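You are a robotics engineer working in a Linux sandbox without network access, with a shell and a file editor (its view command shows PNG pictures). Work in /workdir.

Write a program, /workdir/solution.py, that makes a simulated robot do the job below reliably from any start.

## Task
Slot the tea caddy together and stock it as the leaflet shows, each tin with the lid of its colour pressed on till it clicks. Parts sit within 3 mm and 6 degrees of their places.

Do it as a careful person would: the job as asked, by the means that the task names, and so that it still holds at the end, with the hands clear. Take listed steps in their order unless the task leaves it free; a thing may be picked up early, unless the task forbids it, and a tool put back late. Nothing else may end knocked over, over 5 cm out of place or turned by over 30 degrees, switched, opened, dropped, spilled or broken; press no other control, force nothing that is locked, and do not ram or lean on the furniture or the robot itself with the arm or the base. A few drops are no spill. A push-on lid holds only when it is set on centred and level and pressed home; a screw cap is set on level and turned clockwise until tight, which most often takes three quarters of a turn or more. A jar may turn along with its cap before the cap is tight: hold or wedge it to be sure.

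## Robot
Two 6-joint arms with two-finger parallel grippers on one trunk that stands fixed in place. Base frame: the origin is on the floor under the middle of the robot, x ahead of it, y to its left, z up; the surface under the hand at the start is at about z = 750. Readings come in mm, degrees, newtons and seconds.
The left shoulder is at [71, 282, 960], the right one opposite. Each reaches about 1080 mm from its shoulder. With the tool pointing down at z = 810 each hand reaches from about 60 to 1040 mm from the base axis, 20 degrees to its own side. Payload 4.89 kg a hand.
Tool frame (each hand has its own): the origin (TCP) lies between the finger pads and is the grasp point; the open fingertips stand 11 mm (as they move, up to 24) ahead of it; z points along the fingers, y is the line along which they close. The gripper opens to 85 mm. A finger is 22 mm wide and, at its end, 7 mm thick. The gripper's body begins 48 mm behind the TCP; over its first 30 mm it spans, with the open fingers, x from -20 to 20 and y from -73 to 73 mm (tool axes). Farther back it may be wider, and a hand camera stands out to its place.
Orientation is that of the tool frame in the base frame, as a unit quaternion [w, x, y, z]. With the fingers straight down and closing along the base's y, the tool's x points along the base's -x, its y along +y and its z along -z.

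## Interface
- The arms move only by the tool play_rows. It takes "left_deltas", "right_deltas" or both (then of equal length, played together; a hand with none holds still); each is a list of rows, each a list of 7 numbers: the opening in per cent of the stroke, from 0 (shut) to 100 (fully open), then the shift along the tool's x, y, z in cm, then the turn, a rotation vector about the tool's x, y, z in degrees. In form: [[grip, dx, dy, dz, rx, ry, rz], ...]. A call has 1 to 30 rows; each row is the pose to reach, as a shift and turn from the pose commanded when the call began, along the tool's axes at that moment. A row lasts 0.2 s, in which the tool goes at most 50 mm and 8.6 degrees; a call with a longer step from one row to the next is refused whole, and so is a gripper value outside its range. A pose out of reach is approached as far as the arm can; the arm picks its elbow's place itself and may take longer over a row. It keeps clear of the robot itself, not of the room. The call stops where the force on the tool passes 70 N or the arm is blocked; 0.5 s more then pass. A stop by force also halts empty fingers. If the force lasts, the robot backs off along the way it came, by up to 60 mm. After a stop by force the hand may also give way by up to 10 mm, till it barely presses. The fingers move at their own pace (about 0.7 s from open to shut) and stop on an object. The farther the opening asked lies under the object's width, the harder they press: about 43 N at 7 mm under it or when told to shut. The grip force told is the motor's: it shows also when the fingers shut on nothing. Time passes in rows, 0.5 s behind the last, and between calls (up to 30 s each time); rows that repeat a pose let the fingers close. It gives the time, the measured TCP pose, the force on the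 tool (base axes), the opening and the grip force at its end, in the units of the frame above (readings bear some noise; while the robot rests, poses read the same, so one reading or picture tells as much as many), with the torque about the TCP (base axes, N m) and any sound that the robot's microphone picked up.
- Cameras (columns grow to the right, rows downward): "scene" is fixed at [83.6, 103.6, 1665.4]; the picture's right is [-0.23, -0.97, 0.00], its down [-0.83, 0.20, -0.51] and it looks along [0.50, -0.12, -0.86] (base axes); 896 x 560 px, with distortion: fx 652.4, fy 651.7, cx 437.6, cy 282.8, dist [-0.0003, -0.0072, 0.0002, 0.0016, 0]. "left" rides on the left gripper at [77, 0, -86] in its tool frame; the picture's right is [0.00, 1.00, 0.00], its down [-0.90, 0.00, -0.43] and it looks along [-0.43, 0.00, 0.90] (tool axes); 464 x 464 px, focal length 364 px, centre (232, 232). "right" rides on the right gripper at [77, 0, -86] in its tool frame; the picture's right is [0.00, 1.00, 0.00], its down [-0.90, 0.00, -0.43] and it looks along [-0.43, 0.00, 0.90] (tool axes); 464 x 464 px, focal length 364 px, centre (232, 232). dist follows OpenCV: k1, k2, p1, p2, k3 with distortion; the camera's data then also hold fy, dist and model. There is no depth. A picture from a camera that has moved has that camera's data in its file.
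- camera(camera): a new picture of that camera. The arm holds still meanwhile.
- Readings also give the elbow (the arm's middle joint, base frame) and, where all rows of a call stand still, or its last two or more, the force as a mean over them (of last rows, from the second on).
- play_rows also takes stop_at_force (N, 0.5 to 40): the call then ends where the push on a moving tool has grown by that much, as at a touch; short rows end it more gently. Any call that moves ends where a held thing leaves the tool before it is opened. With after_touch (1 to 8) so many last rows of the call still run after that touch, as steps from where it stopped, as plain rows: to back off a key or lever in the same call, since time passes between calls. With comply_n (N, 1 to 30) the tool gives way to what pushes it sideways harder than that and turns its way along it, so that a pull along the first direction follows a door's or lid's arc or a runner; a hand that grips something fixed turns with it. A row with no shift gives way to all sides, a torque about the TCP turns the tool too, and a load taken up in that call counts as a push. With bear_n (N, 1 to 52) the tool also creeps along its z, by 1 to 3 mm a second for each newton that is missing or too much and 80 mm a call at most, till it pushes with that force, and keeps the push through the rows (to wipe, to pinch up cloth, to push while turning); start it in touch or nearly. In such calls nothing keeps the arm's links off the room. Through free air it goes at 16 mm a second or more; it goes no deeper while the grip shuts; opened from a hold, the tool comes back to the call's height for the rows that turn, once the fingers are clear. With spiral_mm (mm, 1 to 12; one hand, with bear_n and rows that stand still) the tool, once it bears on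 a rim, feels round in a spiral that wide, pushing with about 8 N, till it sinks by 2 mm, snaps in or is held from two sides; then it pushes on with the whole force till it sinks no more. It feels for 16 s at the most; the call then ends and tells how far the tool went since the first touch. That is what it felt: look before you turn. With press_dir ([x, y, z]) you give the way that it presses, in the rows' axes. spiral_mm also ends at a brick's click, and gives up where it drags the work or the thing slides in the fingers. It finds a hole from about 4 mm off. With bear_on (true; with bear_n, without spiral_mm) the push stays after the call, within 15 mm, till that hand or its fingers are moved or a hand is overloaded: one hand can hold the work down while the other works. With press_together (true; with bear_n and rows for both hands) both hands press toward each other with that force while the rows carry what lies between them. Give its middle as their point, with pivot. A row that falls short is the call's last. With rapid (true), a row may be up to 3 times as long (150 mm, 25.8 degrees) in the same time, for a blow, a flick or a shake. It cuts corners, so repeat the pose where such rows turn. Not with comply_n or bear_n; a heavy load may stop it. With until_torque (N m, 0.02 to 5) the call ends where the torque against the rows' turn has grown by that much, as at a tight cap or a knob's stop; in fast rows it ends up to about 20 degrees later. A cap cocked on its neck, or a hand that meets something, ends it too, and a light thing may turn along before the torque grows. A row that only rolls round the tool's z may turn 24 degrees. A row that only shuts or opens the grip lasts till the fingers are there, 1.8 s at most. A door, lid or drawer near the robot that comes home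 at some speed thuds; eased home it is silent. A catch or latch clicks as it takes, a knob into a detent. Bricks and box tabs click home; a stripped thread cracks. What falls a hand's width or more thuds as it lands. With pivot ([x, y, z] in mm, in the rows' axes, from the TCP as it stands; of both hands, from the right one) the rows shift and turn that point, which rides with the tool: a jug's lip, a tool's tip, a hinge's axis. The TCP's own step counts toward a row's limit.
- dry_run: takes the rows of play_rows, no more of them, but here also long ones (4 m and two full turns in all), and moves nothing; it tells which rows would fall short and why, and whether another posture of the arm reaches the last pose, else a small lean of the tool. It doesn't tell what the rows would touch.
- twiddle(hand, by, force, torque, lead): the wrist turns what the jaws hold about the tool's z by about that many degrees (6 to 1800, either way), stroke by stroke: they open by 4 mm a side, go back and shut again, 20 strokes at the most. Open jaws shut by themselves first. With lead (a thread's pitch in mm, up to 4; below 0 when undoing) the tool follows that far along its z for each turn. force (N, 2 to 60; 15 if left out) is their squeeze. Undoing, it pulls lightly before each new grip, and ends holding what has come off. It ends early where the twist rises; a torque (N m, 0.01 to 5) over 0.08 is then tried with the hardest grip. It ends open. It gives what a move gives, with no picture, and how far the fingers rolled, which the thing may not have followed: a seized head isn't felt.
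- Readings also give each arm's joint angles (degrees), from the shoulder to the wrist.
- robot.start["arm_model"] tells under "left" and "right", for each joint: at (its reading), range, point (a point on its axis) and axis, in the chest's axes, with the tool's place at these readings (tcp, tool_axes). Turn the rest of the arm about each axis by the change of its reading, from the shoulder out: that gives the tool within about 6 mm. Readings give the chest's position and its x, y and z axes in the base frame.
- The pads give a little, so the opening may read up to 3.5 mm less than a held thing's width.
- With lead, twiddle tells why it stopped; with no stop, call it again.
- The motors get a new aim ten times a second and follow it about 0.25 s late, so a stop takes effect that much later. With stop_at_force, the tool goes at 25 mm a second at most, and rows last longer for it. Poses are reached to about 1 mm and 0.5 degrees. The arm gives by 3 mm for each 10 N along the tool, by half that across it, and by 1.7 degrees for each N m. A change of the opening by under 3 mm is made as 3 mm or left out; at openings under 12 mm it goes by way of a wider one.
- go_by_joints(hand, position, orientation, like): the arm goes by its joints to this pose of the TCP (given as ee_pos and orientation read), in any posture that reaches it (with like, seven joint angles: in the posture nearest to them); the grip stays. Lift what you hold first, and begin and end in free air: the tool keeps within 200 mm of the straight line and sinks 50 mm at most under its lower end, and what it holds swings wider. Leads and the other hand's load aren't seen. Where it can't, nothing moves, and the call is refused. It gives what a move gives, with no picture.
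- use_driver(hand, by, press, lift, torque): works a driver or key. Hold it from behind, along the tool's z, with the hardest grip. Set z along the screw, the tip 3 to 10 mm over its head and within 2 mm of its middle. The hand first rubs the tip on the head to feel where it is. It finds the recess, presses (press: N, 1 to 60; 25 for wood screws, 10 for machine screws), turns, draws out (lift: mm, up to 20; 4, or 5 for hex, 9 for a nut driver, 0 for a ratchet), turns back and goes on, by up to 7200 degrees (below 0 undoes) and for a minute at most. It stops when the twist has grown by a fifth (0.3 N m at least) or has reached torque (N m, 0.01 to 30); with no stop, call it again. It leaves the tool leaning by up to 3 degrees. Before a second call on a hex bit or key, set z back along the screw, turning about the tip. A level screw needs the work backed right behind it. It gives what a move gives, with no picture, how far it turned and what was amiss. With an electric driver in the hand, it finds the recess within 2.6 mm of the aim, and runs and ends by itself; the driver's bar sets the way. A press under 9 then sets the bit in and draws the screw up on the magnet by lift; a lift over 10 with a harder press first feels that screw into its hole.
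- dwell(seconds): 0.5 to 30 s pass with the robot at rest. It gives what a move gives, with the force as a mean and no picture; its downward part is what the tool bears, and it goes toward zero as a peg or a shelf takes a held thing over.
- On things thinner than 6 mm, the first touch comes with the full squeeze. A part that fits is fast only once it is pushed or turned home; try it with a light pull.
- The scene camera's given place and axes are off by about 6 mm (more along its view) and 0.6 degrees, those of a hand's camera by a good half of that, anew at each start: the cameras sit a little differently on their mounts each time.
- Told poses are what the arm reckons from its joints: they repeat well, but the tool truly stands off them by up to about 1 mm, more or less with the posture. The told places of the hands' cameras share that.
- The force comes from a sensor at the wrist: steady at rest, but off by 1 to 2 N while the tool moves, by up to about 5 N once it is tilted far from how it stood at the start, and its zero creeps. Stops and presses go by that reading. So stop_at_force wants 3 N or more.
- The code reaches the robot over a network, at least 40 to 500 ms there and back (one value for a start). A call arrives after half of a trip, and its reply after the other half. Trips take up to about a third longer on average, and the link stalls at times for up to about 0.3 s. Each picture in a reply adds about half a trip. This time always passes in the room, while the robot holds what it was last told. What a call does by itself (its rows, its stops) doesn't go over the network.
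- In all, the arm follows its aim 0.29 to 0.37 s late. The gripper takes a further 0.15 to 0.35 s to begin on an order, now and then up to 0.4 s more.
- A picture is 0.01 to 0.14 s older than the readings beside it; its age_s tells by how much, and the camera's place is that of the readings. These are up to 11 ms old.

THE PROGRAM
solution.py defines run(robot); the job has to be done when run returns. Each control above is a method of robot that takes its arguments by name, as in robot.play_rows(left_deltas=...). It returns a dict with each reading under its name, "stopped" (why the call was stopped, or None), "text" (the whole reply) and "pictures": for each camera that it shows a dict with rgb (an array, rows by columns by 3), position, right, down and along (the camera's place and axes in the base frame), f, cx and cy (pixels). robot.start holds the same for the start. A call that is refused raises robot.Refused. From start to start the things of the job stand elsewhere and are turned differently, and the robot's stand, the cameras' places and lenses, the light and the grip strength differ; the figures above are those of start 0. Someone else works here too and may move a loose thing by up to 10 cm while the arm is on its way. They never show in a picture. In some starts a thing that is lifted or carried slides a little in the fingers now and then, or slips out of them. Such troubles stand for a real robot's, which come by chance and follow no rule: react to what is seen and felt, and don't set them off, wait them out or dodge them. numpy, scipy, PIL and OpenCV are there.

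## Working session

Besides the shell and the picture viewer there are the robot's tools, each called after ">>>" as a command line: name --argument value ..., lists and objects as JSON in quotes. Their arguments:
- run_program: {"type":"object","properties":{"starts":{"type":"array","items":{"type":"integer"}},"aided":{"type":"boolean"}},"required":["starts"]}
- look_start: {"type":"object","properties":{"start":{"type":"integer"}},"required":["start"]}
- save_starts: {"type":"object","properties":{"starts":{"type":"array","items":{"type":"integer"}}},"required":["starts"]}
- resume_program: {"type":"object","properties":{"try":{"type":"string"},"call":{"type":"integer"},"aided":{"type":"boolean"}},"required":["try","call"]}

Start 0 reads:
clock: 0.0
left_ee_pos: [626.6, 330.4, 1090.4]
left_orientation: [0.0, 0.0, 1.0, 0.0]
left_force: [0.0, 0.0, 0.0]
left_moment: [0.0, 0.0, 0.0]
left_opening: 85.1
left_gripper_force: 0.0
left_joint angles: [-4.5, 9.3, 0.0, 87.6, 96.9, 90.0, -4.5]
left_elbow: [128.9, 418.0, 1379.0]
right_ee_pos: [533.9, -169.5, 1022.2]
right_orientation: [0.0, -0.001, 1.0, 0.0]
right_force: [0.0, 0.0, 0.0]
right_moment: [0.0, 0.0, 0.0]
right_opening: 85.1
right_gripper_force: 0.2
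right_joint angles: [13.4, 6.1, 0.0, 101.6, 107.7, 90.0, 13.2]
right_elbow: [101.9, -403.0, 1383.1]
chest position: [0.1, -0.2, 959.9]
chest axes: [[1.0, 0.0, 0.0], [0.0, 1.0, 0.0], [0.0, 0.0, 1.0]]
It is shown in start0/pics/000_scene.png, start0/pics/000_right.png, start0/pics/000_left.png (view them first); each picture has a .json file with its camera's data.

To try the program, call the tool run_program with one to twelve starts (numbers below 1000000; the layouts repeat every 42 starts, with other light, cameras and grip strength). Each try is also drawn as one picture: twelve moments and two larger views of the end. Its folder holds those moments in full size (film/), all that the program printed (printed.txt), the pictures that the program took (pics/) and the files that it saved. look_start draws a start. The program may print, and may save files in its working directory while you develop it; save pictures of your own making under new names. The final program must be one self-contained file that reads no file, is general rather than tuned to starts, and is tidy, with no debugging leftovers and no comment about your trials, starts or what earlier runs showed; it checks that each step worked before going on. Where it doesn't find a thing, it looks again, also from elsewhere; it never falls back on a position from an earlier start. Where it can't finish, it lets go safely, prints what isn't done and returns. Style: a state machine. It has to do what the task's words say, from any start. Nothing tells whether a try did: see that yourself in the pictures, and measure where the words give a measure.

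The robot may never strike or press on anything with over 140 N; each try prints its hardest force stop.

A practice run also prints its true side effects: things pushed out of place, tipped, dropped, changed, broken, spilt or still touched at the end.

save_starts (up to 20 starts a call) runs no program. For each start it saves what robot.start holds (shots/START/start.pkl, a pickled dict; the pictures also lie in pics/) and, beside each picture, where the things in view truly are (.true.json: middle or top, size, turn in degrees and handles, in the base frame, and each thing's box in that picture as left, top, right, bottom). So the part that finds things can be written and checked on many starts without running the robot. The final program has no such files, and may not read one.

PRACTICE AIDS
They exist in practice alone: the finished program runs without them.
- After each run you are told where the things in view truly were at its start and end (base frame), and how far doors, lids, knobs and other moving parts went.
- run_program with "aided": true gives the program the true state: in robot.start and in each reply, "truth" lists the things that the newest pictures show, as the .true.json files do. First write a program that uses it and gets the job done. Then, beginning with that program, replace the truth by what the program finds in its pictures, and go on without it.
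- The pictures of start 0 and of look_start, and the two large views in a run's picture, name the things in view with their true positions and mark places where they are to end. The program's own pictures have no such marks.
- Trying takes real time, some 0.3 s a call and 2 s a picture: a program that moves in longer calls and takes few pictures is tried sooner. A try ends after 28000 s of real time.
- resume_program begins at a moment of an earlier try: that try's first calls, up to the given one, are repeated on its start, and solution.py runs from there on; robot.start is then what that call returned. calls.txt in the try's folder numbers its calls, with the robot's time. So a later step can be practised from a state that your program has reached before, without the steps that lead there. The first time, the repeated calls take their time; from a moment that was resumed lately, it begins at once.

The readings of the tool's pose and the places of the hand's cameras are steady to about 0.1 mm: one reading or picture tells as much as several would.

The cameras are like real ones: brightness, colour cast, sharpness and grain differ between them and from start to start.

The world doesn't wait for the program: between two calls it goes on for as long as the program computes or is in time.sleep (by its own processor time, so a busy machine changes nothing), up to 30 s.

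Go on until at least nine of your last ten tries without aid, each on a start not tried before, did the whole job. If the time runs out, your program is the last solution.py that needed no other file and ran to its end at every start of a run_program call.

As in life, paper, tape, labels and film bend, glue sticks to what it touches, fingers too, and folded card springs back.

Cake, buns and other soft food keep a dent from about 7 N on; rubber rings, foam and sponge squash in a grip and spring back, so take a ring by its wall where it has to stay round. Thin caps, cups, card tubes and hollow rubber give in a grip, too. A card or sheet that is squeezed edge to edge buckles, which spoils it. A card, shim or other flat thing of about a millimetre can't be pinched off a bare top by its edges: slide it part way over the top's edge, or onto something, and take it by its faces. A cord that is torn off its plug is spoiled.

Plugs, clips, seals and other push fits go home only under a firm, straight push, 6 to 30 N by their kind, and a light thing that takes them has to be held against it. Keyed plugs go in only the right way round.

```bash
cd /workdir; ls -laR . | head -60; cat start0/pics/*.json; nproc; free -g; python3 -V
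```

```text
.:
total 16
drwxr-xr-x  4 agent agent 4096 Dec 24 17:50 .
drwxr-xr-x 22 root  root  4096 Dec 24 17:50 ..
drwxr-xr-x  2 agent agent 4096 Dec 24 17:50 pics
drwxr-xr-x  3 agent agent 4096 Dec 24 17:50 start0

./pics:
total 8
drwxr-xr-x 2 agent agent 4096 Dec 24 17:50 .
drwxr-xr-x 4 agent agent 4096 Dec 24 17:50 ..

./start0:
total 12
drwxr-xr-x 3 agent agent 4096 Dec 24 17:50 .
drwxr-xr-x 4 agent agent 4096 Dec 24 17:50 ..
drwxr-xr-x 2 agent agent 4096 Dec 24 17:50 pics

./start0/pics:
total 1256
drwxr-xr-x 2 agent agent   4096 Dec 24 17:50 .
drwxr-xr-x 3 agent agent   4096 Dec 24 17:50 ..
-rw-r--r-- 1 agent agent    193 Jan  1  1970 000_left.json
-rw-r--r-- 1 agent agent 278982 Jan  1  1970 000_left.png
-rw-r--r-- 1 agent agent    194 Jan  1  1970 000_right.json
-rw-r--r-- 1 agent agent 329982 Jan  1  1970 000_right.png
-rw-r--r-- 1 agent agent    271 Jan  1  1970 000_scene.json
-rw-r--r-- 1 agent agent 649424 Jan  1  1970 000_scene.png
{"position": [548.6, 329.5, 1175.9], "right": [-0.0006, 1.0, 0.0001], "down": [0.9026, 0.0005, 0.4305], "along": [0.4305, 0.0003, -0.9026], "f": 364.5, "cx": 232.0, "cy": 232.0, "age_s": 0.034}{"position": [456.9, -169.7, 1107.5], "right": [-0.0026, 1.0, 0.0004], "down": [0.9022, 0.0022, 0.4314], "along": [0.4314, 0.0015, -0.9022], "f": 364.5, "cx": 232.0, "cy": 232.0, "age_s": 0.025}{"position": [83.6, 103.6, 1665.4], "right": [-0.2333, -0.9724, 0.0], "down": [-0.834, 0.2001, -0.5141], "along": [0.5, -0.1199, -0.8577], "f": 652.4, "cx": 437.6, "cy": 282.8, "fy": 651.7, "dist": [-0.0003, -0.0072, 0.0002, 0.0016, 0], "model": "radial", "age_s": 0.023}2
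               total        used        free      shared  buff/cache   available
Mem:               3           0           3           0           0           3
Swap:              0           0           0
Python 3.13.15
```

View /workdir/start0/pics/000_scene.png

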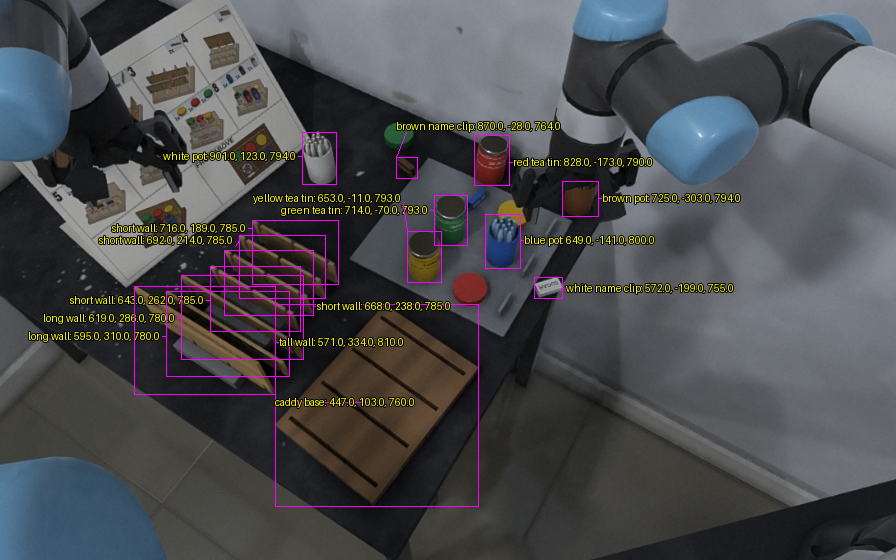

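View /workdir/start0/pics/000_right.png

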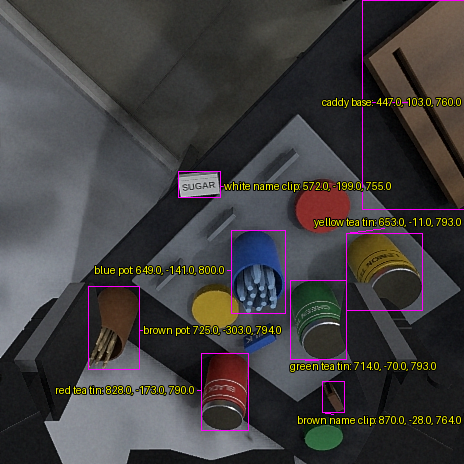

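View /workdir/start0/pics/000_left.png

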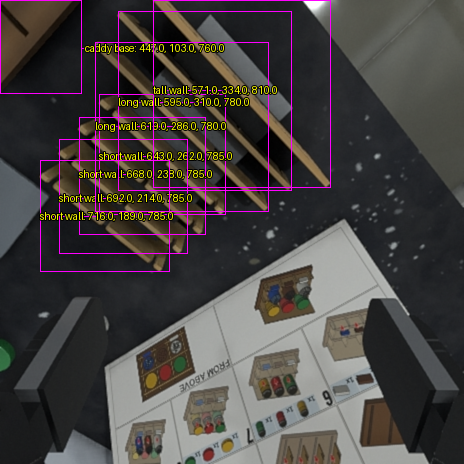

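>>> save_starts --starts '[0,1,2,3,4,5,6,7,8,9,10,11,12,13,14,15,16,17,18,19]'

```text
shots/0: start.pkl, pics/000_scene.true.json, pics/000_right.true.json, pics/000_left.true.json
shots/1: start.pkl, pics/000_scene.true.json, pics/000_right.true.json, pics/000_left.true.json
shots/2: start.pkl, pics/000_scene.true.json, pics/000_right.true.json, pics/000_left.true.json
shots/3: start.pkl, pics/000_scene.true.json, pics/000_right.true.json, pics/000_left.true.json
shots/4: start.pkl, pics/000_scene.true.json, pics/000_right.true.json, pics/000_left.true.json
shots/5: start.pkl, pics/000_scene.true.json, pics/000_right.true.json, pics/000_left.true.json
shots/6: start.pkl, pics/000_scene.true.json, pics/000_right.true.json, pics/000_left.true.json
shots/7: start.pkl, pics/000_scene.true.json, pics/000_right.true.json, pics/000_left.true.json
shots/8: start.pkl, pics/000_scene.true.json, pics/000_right.true.json, pics/000_left.true.json
shots/9: start.pkl, pics/000_scene.true.json, pics/000_right.true.json, pics/000_left.true.json
shots/10: start.pkl, pics/000_scene.true.json, pics/000_right.true.json, pics/000_left.true.json
shots/11: start.pkl, pics/000_scene.true.json, pics/000_right.true.json, pics/000_left.true.json
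shots/12: start.pkl, pics/000_scene.true.json, pics/000_right.true.json, pics/000_left.true.json
shots/13: start.pkl, pics/000_scene.true.json, pics/000_right.true.json, pics/000_left.true.json
shots/14: start.pkl, pics/000_scene.true.json, pics/000_right.true.json, pics/000_left.true.json
shots/15: start.pkl, pics/000_scene.true.json, pics/000_right.true.json, pics/000_left.true.json
shots/16: start.pkl, pics/000_scene.true.json, pics/000_right.true.json, pics/000_left.true.json
shots/17: start.pkl, pics/000_scene.true.json, pics/000_right.true.json, pics/000_left.true.json
shots/18: start.pkl, pics/000_scene.true.json, pics/000_right.true.json, pics/000_left.true.json
shots/19: start.pkl, pics/000_scene.true.json, pics/000_right.true.json, pics/000_left.true.json
```

>>> look_start --start 1

```text
clock: 0.0
left_ee_pos: [625.6, 234.8, 1001.4]
left_orientation: [0.0, -0.001, 1.0, 0.0]
left_force: [0.0, 0.0, 0.0]
left_moment: [0.0, 0.0, 0.0]
left_opening: 85.2
left_gripper_force: 0.1
left_joint angles: [5.1, 14.8, 0.0, 94.1, 109.0, 90.0, 5.3]
left_elbow: [168.0, 402.9, 1371.0]
right_ee_pos: [581.0, -242.9, 1045.8]
right_orientation: [-0.001, 0.0, 1.0, 0.0]
right_force: [0.0, 0.0, 0.0]
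right_moment: [0.0, 0.0, 0.0]
right_opening: 85.2
right_gripper_force: 0.1
right_joint angles: [4.7, 7.2, 0.0, 96.6, 103.8, 90.0, 4.7]
right_elbow: [112.8, -408.9, 1381.9]
chest position: [0.1, -0.1, 960.1]
chest axes: [[1.0, 0.0, 0.0], [0.0, 1.0, 0.0], [0.0, 0.0, 1.0]]
pictures: runs/002_start1/pics/000_scene.png, runs/002_start1/pics/000_right.png, runs/002_start1/pics/000_left.png
```

```bash
cd /workdir; ls -R shots/0 runs; cat shots/0/pics/*.true.json; python3 -c "
import pickle
s=pickle.load(open('shots/0/start.pkl','rb'))
for k,v in s.items():
    if k=='pictures':
        for c,p in v.items(): print(c,{a:(b if a!='rgb' else b.shape) for a,b in p.items()})
    else: print(k,repr(v))
"; pip list 2>/dev/null
```

```text
runs:
002_start1

runs/002_start1:
pics

runs/002_start1/pics:
000_left.json
000_left.png
000_right.json
000_right.png
000_scene.json
000_scene.png

shots/0:
pics
start.pkl

shots/0/pics:
000_left.json
000_left.png
000_left.true.json
000_right.json
000_right.png
000_right.true.json
000_scene.json
000_scene.png
000_scene.true.json
{"time_s": 0.0, "things": [{"name": "caddy base", "centre": [447.0, 103.0, 760.0], "size": [246.0, 180.0, 20.0], "yaw": -50.0, "tilt": 0, "foot_top_z": [750.0, 770.0], "box": [0, 0, 81, 93]}, {"name": "short wall", "centre": [643.0, 262.0, 785.0], "size": [160.0, 5.0, 54.0], "yaw": 45.0, "tilt": 0, "foot_top_z": [758.0, 812.0], "box": [99, 94, 225, 214]}, {"name": "short wall", "centre": [668.0, 238.0, 785.0], "size": [160.0, 5.0, 54.0], "yaw": 45.0, "tilt": 0, "foot_top_z": [758.0, 812.0], "box": [79, 117, 205, 234]}, {"name": "short wall", "centre": [692.0, 214.0, 785.0], "size": [160.0, 5.0, 54.0], "yaw": 45.0, "tilt": 0, "foot_top_z": [758.0, 812.0], "box": [59, 139, 187, 253]}, {"name": "short wall", "centre": [716.0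, 189.0, 785.0], "size": [160.0, 5.0, 54.0], "yaw": 45.0, "tilt": 0, "foot_top_z": [758.0, 812.0], "box": [40, 160, 169, 271]}, {"name": "long wall", "centre": [619.0, 286.0, 780.0], "size": [228.0, 5.0, 44.0], "yaw": 45.0, "tilt": 0, "foot_top_z": [758.0, 802.0], "box": [95, 42, 268, 211]}, {"name": "long wall", "centre": [595.0, 310.0, 780.0], "size": [228.0, 5.0, 44.0], "yaw": 45.0, "tilt": 0, "foot_top_z": [758.0, 802.0], "box": [118, 11, 291, 190]}, {"name": "tall wall", "centre": [571.0, 334.0, 810.0], "size": [228.0, 5.0, 105.0], "yaw": 45.0, "tilt": 0, "foot_top_z": [758.0, 863.0], "box": [153, 0, 330, 187]}, {"name": "green tea tin", "centre": [714.0, -70.0, 793.0], "size": [52.0, 52.0, 74.0], "yaw": -44.0, "tilt": 0, "foot_top_z": [756.0, 830.0]}, {"name": "red tea tin", "centre": [828.0, -173.0, 790.0], "size": [52.0, 52.0, 74.0], "yaw": -58.0, "tilt": 8, "foot_top_z": [749.0, 831.0]}, {"name": "yellow tea tin", "centre": [653.0, -11.0, 793.0], "size": [52.0, 52.0, 74.0], "yaw": -44.0, "tilt": 0, "foot_top_z": [756.0, 830.0]}, {"name": "white pot", "centre": [901.0, 123.0, 794.0], "size": [50.0, 50.0, 88.0], "yaw": 40.0, "tilt": 0, "foot_top_z": [750.0, 838.0]}, {"name": "white name clip", "centre": [572.0, -199.0, 755.0], "size": [40.0, 11.0, 21.0], "yaw": -84.0, "tilt": 90, "foot_top_z": [750.0, 761.0]}, {"name": "brown pot", "centre": [725.0, -303.0, 794.0], "size": [50.0, 50.0, 88.0], "yaw": -48.0, "tilt": 0, "foot_top_z": [750.0, 838.0]}, {"name": "brown name clip", "centre": [870.0, -28.0, 764.0], "size": [40.0, 11.0, 21.0], "yaw": 27.0, "tilt": 9, "foot_top_z": [750.0, 777.0]}, {"name": "blue pot", "centre": [649.0, -141.0, 800.0], "size": [50.0, 50.0, 88.0], "yaw": 117.0, "tilt": 0, "foot_top_z": [756.0, 844.0]}]}{"time_s": 0.0, "things": [{"name": "caddy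 base", "centre": [447.0, 103.0, 760.0], "size": [246.0, 180.0, 20.0], "yaw": -50.0, "tilt": 0, "foot_top_z": [750.0, 770.0], "box": [362, 0, 464, 209]}, {"name": "short wall", "centre": [643.0, 262.0, 785.0], "size": [160.0, 5.0, 54.0], "yaw": 45.0, "tilt": 0, "foot_top_z": [758.0, 812.0]}, {"name": "short wall", "centre": [668.0, 238.0, 785.0], "size": [160.0, 5.0, 54.0], "yaw": 45.0, "tilt": 0, "foot_top_z": [758.0, 812.0]}, {"name": "short wall", "centre": [692.0, 214.0, 785.0], "size": [160.0, 5.0, 54.0], "yaw": 45.0, "tilt": 0, "foot_top_z": [758.0, 812.0]}, {"name": "short wall", "centre": [716.0, 189.0, 785.0], "size": [160.0, 5.0, 54.0], "yaw": 45.0, "tilt": 0, "foot_top_z": [758.0, 812.0]}, {"name": "long wall", "centre": [619.0, 286.0, 780.0], "size": [228.0, 5.0, 44.0], "yaw": 45.0, "tilt": 0, "foot_top_z": [758.0, 802.0]}, {"name": "long wall", "centre": [595.0, 310.0, 780.0], "size": [228.0, 5.0, 44.0], "yaw": 45.0, "tilt": 0, "foot_top_z": [758.0, 802.0]}, {"name": "tall wall", "centre": [571.0, 334.0, 810.0], "size": [228.0, 5.0, 105.0], "yaw": 45.0, "tilt": 0, "foot_top_z": [758.0, 863.0]}, {"name": "green tea tin", "centre": [714.0, -70.0, 793.0], "size": [52.0, 52.0, 74.0], "yaw": -44.0, "tilt": 0, "foot_top_z": [756.0, 830.0], "box": [290, 280, 346, 359]}, {"name": "red tea tin", "centre": [828.0, -173.0, 790.0], "size": [52.0, 52.0, 74.0], "yaw": -58.0, "tilt": 8, "foot_top_z": [749.0, 831.0], "box": [201, 353, 248, 430]}, {"name": "yellow tea tin", "centre": [653.0, -11.0, 793.0], "size": [52.0, 52.0, 74.0], "yaw": -44.0, "tilt": 0, "foot_top_z": [756.0, 830.0], "box": [346, 233, 422, 310]}, {"name": "white pot", "centre": [901.0, 123.0, 794.0], "size": [50.0, 50.0, 88.0], "yaw": 40.0, "tilt": 0, "foot_top_z": [750.0, 838.0]}, {"name": "white name clip",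 "centre": [572.0, -199.0, 755.0], "size": [40.0, 11.0, 21.0], "yaw": -84.0, "tilt": 90, "foot_top_z": [750.0, 761.0], "box": [178, 171, 220, 197]}, {"name": "brown pot", "centre": [725.0, -303.0, 794.0], "size": [50.0, 50.0, 88.0], "yaw": -48.0, "tilt": 0, "foot_top_z": [750.0, 838.0], "box": [88, 286, 139, 369]}, {"name": "brown name clip", "centre": [870.0, -28.0, 764.0], "size": [40.0, 11.0, 21.0], "yaw": 27.0, "tilt": 9, "foot_top_z": [750.0, 777.0], "box": [322, 381, 344, 412]}, {"name": "blue pot", "centre": [649.0, -141.0, 800.0], "size": [50.0, 50.0, 88.0], "yaw": 117.0, "tilt": 0, "foot_top_z": [756.0, 844.0], "box": [231, 230, 285, 313]}]}{"time_s": 0.0, "things": [{"name": "caddy base", "centre": [447.0, 103.0, 760.0], "size": [246.0, 180.0, 20.0], "yaw": -50.0, "tilt": 0, "foot_top_z": [750.0, 770.0], "box": [275, 304, 478, 506]}, {"name": "short wall", "centre": [643.0, 262.0, 785.0], "size": [160.0, 5.0, 54.0], "yaw": 45.0, "tilt": 0, "foot_top_z": [758.0, 812.0], "box": [210, 266, 300, 331]}, {"name": "short wall", "centre": [668.0, 238.0, 785.0], "size": [160.0, 5.0, 54.0], "yaw": 45.0, "tilt": 0, "foot_top_z": [758.0, 812.0], "box": [224, 250, 313, 315]}, {"name": "short wall", "centre": [692.0, 214.0, 785.0], "size": [160.0, 5.0, 54.0], "yaw": 45.0, "tilt": 0, "foot_top_z": [758.0, 812.0], "box": [239, 235, 325, 298]}, {"name": "short wall", "centre": [716.0, 189.0, 785.0], "size": [160.0, 5.0, 54.0], "yaw": 45.0, "tilt": 0, "foot_top_z": [758.0, 812.0], "box": [252, 220, 338, 284]}, {"name": "long wall", "centre": [619.0, 286.0, 780.0], "size": [228.0, 5.0, 44.0], "yaw": 45.0, "tilt": 0, "foot_top_z": [758.0, 802.0], "box": [181, 275, 303, 359]}, {"name": "long wall", "centre": [595.0, 310.0, 780.0], "size": [228.0, 5.0, 44.0], "yaw": 45.0, "tilt": 0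, "foot_top_z": [758.0, 802.0], "box": [166, 291, 289, 376]}, {"name": "tall wall", "centre": [571.0, 334.0, 810.0], "size": [228.0, 5.0, 105.0], "yaw": 45.0, "tilt": 0, "foot_top_z": [758.0, 863.0], "box": [134, 286, 275, 394]}, {"name": "green tea tin", "centre": [714.0, -70.0, 793.0], "size": [52.0, 52.0, 74.0], "yaw": -44.0, "tilt": 0, "foot_top_z": [756.0, 830.0], "box": [434, 195, 467, 245]}, {"name": "red tea tin", "centre": [828.0, -173.0, 790.0], "size": [52.0, 52.0, 74.0], "yaw": -58.0, "tilt": 8, "foot_top_z": [749.0, 831.0], "box": [474, 135, 509, 185]}, {"name": "yellow tea tin", "centre": [653.0, -11.0, 793.0], "size": [52.0, 52.0, 74.0], "yaw": -44.0, "tilt": 0, "foot_top_z": [756.0, 830.0], "box": [407, 231, 441, 282]}, {"name": "white pot", "centre": [901.0, 123.0, 794.0], "size": [50.0, 50.0, 88.0], "yaw": 40.0, "tilt": 0, "foot_top_z": [750.0, 838.0], "box": [302, 132, 336, 184]}, {"name": "white name clip", "centre": [572.0, -199.0, 755.0], "size": [40.0, 11.0, 21.0], "yaw": -84.0, "tilt": 90, "foot_top_z": [750.0, 761.0], "box": [534, 277, 562, 298]}, {"name": "brown pot", "centre": [725.0, -303.0, 794.0], "size": [50.0, 50.0, 88.0], "yaw": -48.0, "tilt": 0, "foot_top_z": [750.0, 838.0], "box": [562, 181, 598, 216]}, {"name": "brown name clip", "centre": [870.0, -28.0, 764.0], "size": [40.0, 11.0, 21.0], "yaw": 27.0, "tilt": 9, "foot_top_z": [750.0, 777.0], "box": [396, 157, 417, 178]}, {"name": "blue pot", "centre": [649.0, -141.0, 800.0], "size": [50.0, 50.0, 88.0], "yaw": 117.0, "tilt": 0, "foot_top_z": [756.0, 844.0], "box": [485, 214, 520, 268]}]}stopped None
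text 'clock: 0.0\nleft_ee_pos: [626.6, 330.4, 1090.4]\nleft_orientation: [0.0, 0.0, 1.0, 0.0]\nleft_force: [0.0, 0.0, 0.0]\nleft_moment: [0.0, 0.0, 0.0]\nleft_opening: 85.1\nleft_gripper_force: 0.0\nleft_joint angles: [-4.5, 9.3, 0.0, 87.6, 96.9, 90.0, -4.5]\nleft_elbow: [128.9, 418.0, 1379.0]\nright_ee_pos: [533.9, -169.5, 1022.2]\nright_orientation: [0.0, -0.001, 1.0, 0.0]\nright_force: [0.0, 0.0, 0.0]\nright_moment: [0.0, 0.0, 0.0]\nright_opening: 85.1\nright_gripper_force: 0.2\nright_joint angles: [13.4, 6.1, 0.0, 101.6, 107.7, 90.0, 13.2]\nright_elbow: [101.9, -403.0, 1383.1]\nchest position: [0.1, -0.2, 959.9]\nchest axes: [[1.0, 0.0, 0.0], [0.0, 1.0, 0.0], [0.0, 0.0, 1.0]]'
clock 0.0
left_ee_pos [626.6, 330.4, 1090.4]
left_orientation [0.0, 0.0, 1.0, 0.0]
left_force [0.0, 0.0, 0.0]
left_moment [0.0, 0.0, 0.0]
left_opening 85.1
left_gripper_force 0.0
left_joint angles [-4.5, 9.3, 0.0, 87.6, 96.9, 90.0, -4.5]
left_elbow [128.9, 418.0, 1379.0]
right_ee_pos [533.9, -169.5, 1022.2]
right_orientation [0.0, -0.001, 1.0, 0.0]
right_force [0.0, 0.0, 0.0]
right_moment [0.0, 0.0, 0.0]
right_opening 85.1
right_gripper_force 0.2
right_joint angles [13.4, 6.1, 0.0, 101.6, 107.7, 90.0, 13.2]
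right_elbow [101.9, -403.0, 1383.1]
chest position [0.1, -0.2, 959.9]
chest axes [[1.0, 0.0, 0.0], [0.0, 1.0, 0.0], [0.0, 0.0, 1.0]]
scene {'position': array([  83.6,  103.6, 1665.4]), 'right': array([-0.2333, -0.9724,  0.    ]), 'down': array([-0.834 ,  0.2001, -0.5141]), 'along': array([ 0.5   , -0.1199, -0.8577]), 'f': 652.4, 'cx': 437.6, 'cy': 282.8, 'fy': 651.7, 'dist': array([-0.0003, -0.0072,  0.0002,  0.0016,  0.    ]), 'model': 'radial', 'age_s': 0.023, 'rgb': (560, 896, 3)}
right {'position': array([ 456.9, -169.7, 1107.5]), 'right': array([-2.6e-03,  1.0e+00,  4.0e-04]), 'down': array([0.9022, 0.0022, 0.4314]), 'along': array([ 0.4314,  0.0015, -0.9022]), 'f': 364.5, 'cx': 232.0, 'cy': 232.0, 'age_s': 0.025, 'rgb': (464, 464, 3)}
left {'position': array([ 548.6,  329.5, 1175.9]), 'right': array([-6.e-04,  1.e+00,  1.e-04]), 'down': array([9.026e-01, 5.000e-04, 4.305e-01]), 'along': array([ 4.305e-01,  3.000e-04, -9.026e-01]), 'f': 364.5, 'cx': 232.0, 'cy': 232.0, 'age_s': 0.034, 'rgb': (464, 464, 3)}
arm_model {'left': {'at': [-4.49, 9.3, 0.0, 87.59, 96.89, 90.02, -4.46], 'range': [[-170.0, 170.0], [-95.0, 112.0], [0.0, 0.0], [2.0, 164.0], [-66.0, 273.0], [-170.0, 170.0], [-175.0, 175.0]], 'point': [[60.0, 420.0, 0.0], [70.8, 282.4, 0.0], [70.8, 282.4, 0.0], [129.0, 418.4, 419.4], [517.0, 448.9, 372.4], [526.9, 322.3, 372.4], [626.6, 330.1, 272.4]], 'axis': [[0.0, 0.0, -1.0], [-0.0783, 0.9969, 0.0], [0.0, 0.0, 0.0], [-0.0783, 0.9969, 0.0], [0.0783, -0.9969, 0.0], [0.9969, 0.0783, 0.0], [0.0, -0.0003, 1.0]], 'slides': [False, False, False, False, False, False, False], 'tcp': [626.6, 330.2, 130.3], 'tool_axes': [[-1.0, -0.0005, 0.0], [-0.0005, 1.0, 0.0003], [0.0, 0.0003, -1.0]]}, 'right': {'at': [13.35, 6.05, 0.0, 101.56, 107.67, 89.97, 13.21], 'range': [[-170.0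, 170.0], [-95.0, 112.0], [0.0, 0.0], [2.0, 164.0], [-66.0, 273.0], [-170.0, 170.0], [-175.0, 175.0]], 'point': [[60.0, -420.0, 0.0], [28.1, -285.7, 0.0], [28.1, -285.7, 0.0], [102.0, -402.8, 422.6], [465.5, -316.6, 304.0], [436.2, -193.0, 304.0], [533.6, -169.8, 204.1]], 'axis': [[0.0, 0.0, 1.0], [-0.2309, 0.973, 0.0], [0.0, 0.0, 0.0], [-0.2309, 0.973, 0.0], [0.2309, -0.973, 0.0], [-0.973, -0.2309, -0.001], [0.0009, 0.0008, -1.0]], 'slides': [False, False, False, False, False, False, False], 'tcp': [533.7, -169.7, 62.1], 'tool_axes': [[-1.0, -0.0024, -0.0009], [-0.0024, 1.0, 0.0008], [0.0009, 0.0008, -1.0]]}}
```

View /workdir/runs/002_start1/pics/000_scene.png

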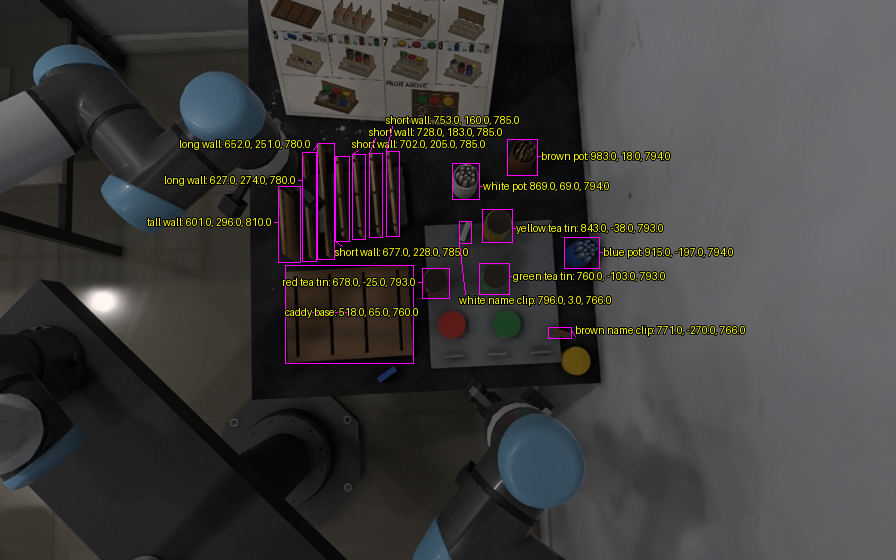

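>>> save_starts --starts '[20,21,22,23,24,25,26,27,28,29,30,31]'

```text
shots/20: start.pkl, pics/000_scene.true.json, pics/000_right.true.json, pics/000_left.true.json
shots/21: start.pkl, pics/000_scene.true.json, pics/000_right.true.json, pics/000_left.true.json
shots/22: start.pkl, pics/000_scene.true.json, pics/000_right.true.json, pics/000_left.true.json
shots/23: start.pkl, pics/000_scene.true.json, pics/000_right.true.json, pics/000_left.true.json
shots/24: start.pkl, pics/000_scene.true.json, pics/000_right.true.json, pics/000_left.true.json
shots/25: start.pkl, pics/000_scene.true.json, pics/000_right.true.json, pics/000_left.true.json
shots/26: start.pkl, pics/000_scene.true.json, pics/000_right.true.json, pics/000_left.true.json
shots/27: start.pkl, pics/000_scene.true.json, pics/000_right.true.json, pics/000_left.true.json
shots/28: start.pkl, pics/000_scene.true.json, pics/000_right.true.json, pics/000_left.true.json
shots/29: start.pkl, pics/000_scene.true.json, pics/000_right.true.json, pics/000_left.true.json
shots/30: start.pkl, pics/000_scene.true.json, pics/000_right.true.json, pics/000_left.true.json
shots/31: start.pkl, pics/000_scene.true.json, pics/000_right.true.json, pics/000_left.true.json
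```

```bash
cd /workdir; mkdir -p dev; cat > dev/mont.py <<'E'
import pickle,sys,numpy as np,cv2
from PIL import Image
for g in range(0,32,4):
    ims=[]
    for s in range(g,g+4):
        d=pickle.load(open(f'shots/{s}/start.pkl','rb'))
        im=d['pictures']['scene']['rgb'].copy()
        cv2.putText(im,str(s),(10,30),0,1,(255,255,0),2)
        ims.append(im)
    Image.fromarray(np.vstack([np.hstack(ims[:2]),np.hstack(ims[2:])])).save(f'dev/m{g}.png')
E
python3 dev/mont.py
python3 - <<'E'
import json,pickle
for s in range(32):
    t=json.load(open(f'/workdir/shots/{s}/pics/000_scene.true.json'))['things']
    d=pickle.load(open(f'/workdir/shots/{s}/start.pkl','rb'))
    print(s,'cam',d['pictures']['scene']['position'],d['pictures']['scene']['f'],d['left_ee_pos'],d['right_ee_pos'])
    print('   ',' | '.join(f"{x['name'].replace(' tea','').replace(' name','')} {[int(c) for c in x['centre']]} {int(x['yaw'])}/{x['tilt']}" for x in t if x['name'] in('caddy base','tall wall')), [x['size'] for x in t if x['name'] in('caddy base','tall wall')], len(t))
E
```

```text
0 cam [  83.6  103.6 1665.4] 652.4 [626.6, 330.4, 1090.4] [533.9, -169.5, 1022.2]
    caddy base [447, 103, 760] -50/0 | tall wall [571, 334, 810] 45/0 [[246.0, 180.0, 20.0], [228.0, 5.0, 105.0]] 16
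1 cam [ 596.4  -96.8 1804.9] 527.5 [625.6, 234.8, 1001.4] [581.0, -242.9, 1045.8]
    caddy base [518, 65, 760] -44/0 | tall wall [601, 296, 810] 48/0 [[246.0, 180.0, 20.0], [228.0, 5.0, 105.0]] 16
2 cam [-729.3  556.2 1748.1] 767.6 [690.0, 403.1, 1009.3] [535.6, -164.7, 1037.9]
    caddy base [448, 216, 760] -45/0 | tall wall [536, 440, 810] 45/0 [[246.0, 180.0, 20.0], [228.0, 5.0, 105.0]] 16
3 cam [  45.4    9.8 1599.2] 654.0 [613.4, 268.8, 1051.8] [571.5, -363.2, 1079.5]
    caddy base [480, 70, 760] -37/0 | tall wall [607, 298, 810] 45/0 [[246.0, 180.0, 20.0], [228.0, 5.0, 105.0]] 16
4 cam [ -86.2  -90.9 1466. ] 744.1 [524.7, 196.8, 995.1] [527.7, -189.7, 1085.7]
    caddy base [474, 92, 760] -45/0 | tall wall [571, 334, 810] 45/0 [[246.0, 180.0, 20.0], [228.0, 5.0, 105.0]] 16
5 cam [ 187.8  -16.9 1610.6] 578.6 [578.3, 292.7, 1025.1] [603.2, -248.1, 1006.2]
    caddy base [500, 87, 760] -42/0 | tall wall [615, 304, 810] 46/0 [[246.0, 180.0, 20.0], [228.0, 5.0, 105.0]] 16
6 cam [ 143.3   50.7 1627.5] 690.2 [654.0, 335.5, 1091.8] [681.9, -322.8, 1071.6]
    caddy base [562, 71, 760] -47/0 | tall wall [674, 296, 810] 47/0 [[246.0, 180.0, 20.0], [228.0, 5.0, 105.0]] 16
7 cam [  87.6 -146.6 1628.8] 661.4 [550.3, 106.9, 1092.7] [549.8, -480.8, 1009.4]
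    caddy base [494, -71, 760] -41/0 | tall wall [607, 157, 810] 45/0 [[246.0, 180.0, 20.0], [228.0, 5.0, 105.0]] 16
8 cam [ 600.6  -41.4 1792.2] 535.0 [616.6, 319.0, 1040.1] [548.0, -256.2, 1021.7]
    caddy base [452, 100, 760] -45/0 | tall wall [582, 342, 810] 41/0 [[246.0, 180.0, 20.0], [228.0, 5.0, 105.0]] 16
9 cam [-120.1  -78.1 1400.5] 733.8 [532.2, 178.0, 1082.5] [530.8, -267.2, 1010.7]
    caddy base [474, 21, 760] -45/0 | tall wall [571, 263, 810] 45/0 [[246.0, 180.0, 20.0], [228.0, 5.0, 105.0]] 16
10 cam [ 107.8  104.1 1609.6] 557.2 [603.2, 328.7, 1079.0] [601.9, -301.2, 1030.9]
    caddy base [464, 105, 760] -45/0 | tall wall [566, 331, 810] 43/0 [[246.0, 180.0, 20.0], [228.0, 5.0, 105.0]] 16
11 cam [ 570.3 -148.4 1751.2] 557.2 [513.2, 366.5, 1016.1] [545.8, -129.2, 1058.0]
    caddy base [452, 172, 760] -39/0 | tall wall [571, 404, 810] 45/0 [[246.0, 180.0, 20.0], [228.0, 5.0, 105.0]] 16
12 cam [ 111.1  113.5 1544.3] 580.7 [601.7, 109.4, 1048.2] [554.7, -386.2, 994.3]
    caddy base [477, -41, 760] -38/0 | tall wall [575, 200, 810] 41/0 [[246.0, 180.0, 20.0], [228.0, 5.0, 105.0]] 16
13 cam [-118.2   72.5 1426.9] 708.5 [552.8, 92.1, 1096.6] [552.0, -331.0, 1018.8]
    caddy base [475, 55, 760] -49/0 | tall wall [581, 274, 810] 44/0 [[246.0, 180.0, 20.0], [228.0, 5.0, 105.0]] 16
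14 cam [ 599.2 -108.8 1817.3] 631.3 [525.0, 197.4, 1043.5] [602.9, -296.7, 1042.8]
    caddy base [438, 94, 760] -47/0 | tall wall [571, 334, 810] 45/0 [[246.0, 180.0, 20.0], [228.0, 5.0, 105.0]] 16
15 cam [ -86.3 -128.8 1383. ] 610.7 [539.7, 151.4, 1083.4] [603.1, -398.1, 1020.3]
    caddy base [442, -40, 760] -51/0 | tall wall [571, 192, 810] 45/0 [[246.0, 180.0, 20.0], [228.0, 5.0, 105.0]] 16
16 cam [ 123.    -5.7 1645.9] 626.9 [556.9, 258.0, 1014.8] [665.3, -370.8, 1031.0]
    caddy base [504, 23, 760] -50/0 | tall wall [642, 263, 810] 45/0 [[246.0, 180.0, 20.0], [228.0, 5.0, 105.0]] 16
17 cam [ 138.7   42.5 1650.3] 712.6 [581.0, 209.1, 1057.6] [537.6, -315.7, 1005.1]
    caddy base [515, -6, 760] -45/0 | tall wall [607, 228, 810] 45/0 [[246.0, 180.0, 20.0], [228.0, 5.0, 105.0]] 16
18 cam [ 368.3 -494.4 2071.7] 767.6 [547.1, 121.2, 1018.1] [562.7, -381.5, 1028.5]
    caddy base [474, 21, 760] -45/0 | tall wall [571, 263, 810] 45/0 [[246.0, 180.0, 20.0], [228.0, 5.0, 105.0]] 16
19 cam [ 683.8 -214.9 1826.8] 513.6 [552.2, 96.5, 1065.5] [507.0, -307.8, 1038.1]
    caddy base [501, -3, 760] -44/0 | tall wall [607, 228, 810] 45/0 [[246.0, 180.0, 20.0], [228.0, 5.0, 105.0]] 16
20 cam [  46.1 -145.8 1551.6] 736.4 [553.8, 587.3, 1088.8] [471.7, 53.0, 995.3]
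    caddy base [346, 359, 760] -3/0 | tall wall [268, 590, 810] 90/0 [[246.0, 180.0, 20.0], [228.0, 5.0, 105.0]] 16
21 cam [ 600.  -243.4 1761. ] 518.4 [608.1, 211.3, 1049.1] [498.7, -255.5, 1027.0]
    caddy base [447, 95, 760] -46/0 | tall wall [565, 330, 810] 45/0 [[246.0, 180.0, 20.0], [228.0, 5.0, 105.0]] 16
22 cam [-169.7 -137.5 1775.1] 767.6 [642.7, 171.4, 1010.6] [579.7, -330.6, 1079.3]
    caddy base [544, -50, 760] -45/0 | tall wall [642, 192, 810] 45/0 [[246.0, 180.0, 20.0], [228.0, 5.0, 105.0]] 16
23 cam [ 683.2 -158.8 1814.5] 613.2 [531.1, 180.2, 1020.5] [609.1, -316.5, 1021.1]
    caddy base [532, 40, 760] -40/0 | tall wall [642, 263, 810] 45/0 [[246.0, 180.0, 20.0], [228.0, 5.0, 105.0]] 16
24 cam [  65.7  178.6 1540.2] 634.6 [633.2, 174.4, 1060.2] [502.9, -314.5, 1007.2]
    caddy base [445, 24, 760] -47/0 | tall wall [571, 263, 810] 45/0 [[246.0, 180.0, 20.0], [228.0, 5.0, 105.0]] 16
25 cam [-413.6  -13.9 2136.4] 767.6 [551.9, 97.6, 1095.2] [620.2, -498.4, 1047.3]
    caddy base [491, -47, 760] -43/0 | tall wall [571, 192, 810] 45/0 [[246.0, 180.0, 20.0], [228.0, 5.0, 105.0]] 16
26 cam [ 520.4  110.9 1834.8] 661.9 [637.7, 369.2, 1034.2] [516.9, -216.3, 1013.8]
    caddy base [514, 161, 760] -42/0 | tall wall [642, 404, 810] 45/0 [[246.0, 180.0, 20.0], [228.0, 5.0, 105.0]] 16
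27 cam [ 638.9 -193.8 1774.9] 558.5 [647.1, 384.6, 1092.8] [543.2, -137.8, 1031.4]
    caddy base [500, 136, 760] -49/0 | tall wall [607, 369, 810] 45/0 [[246.0, 180.0, 20.0], [228.0, 5.0, 105.0]] 16
28 cam [-433.2  219.2 1545.3] 767.6 [542.2, 141.4, 1017.6] [508.6, -375.4, 1046.9]
    caddy base [474, -50, 760] -45/0 | tall wall [571, 192, 810] 45/0 [[246.0, 180.0, 20.0], [228.0, 5.0, 105.0]] 16
29 cam [ 712.8 -268.8 1829.6] 613.4 [555.1, 77.7, 1040.8] [632.6, -428.5, 1068.3]
    caddy base [510, -8, 760] -41/0 | tall wall [614, 239, 810] 43/0 [[246.0, 180.0, 20.0], [228.0, 5.0, 105.0]] 16
30 cam [ 569.6 -182.7 1770.3] 527.8 [540.3, 148.3, 1000.0] [576.9, -202.4, 1029.2]
    caddy base [445, 92, 760] -49/0 | tall wall [570, 336, 810] 40/0 [[246.0, 180.0, 20.0], [228.0, 5.0, 105.0]] 16
31 cam [ 548.5 -162.3 1807.2] 648.4 [675.7, 361.3, 1007.9] [536.6, -161.9, 1090.4]
    caddy base [439, 135, 760] -41/0 | tall wall [542, 374, 810] 40/0 [[246.0, 180.0, 20.0], [228.0, 5.0, 105.0]] 16
```

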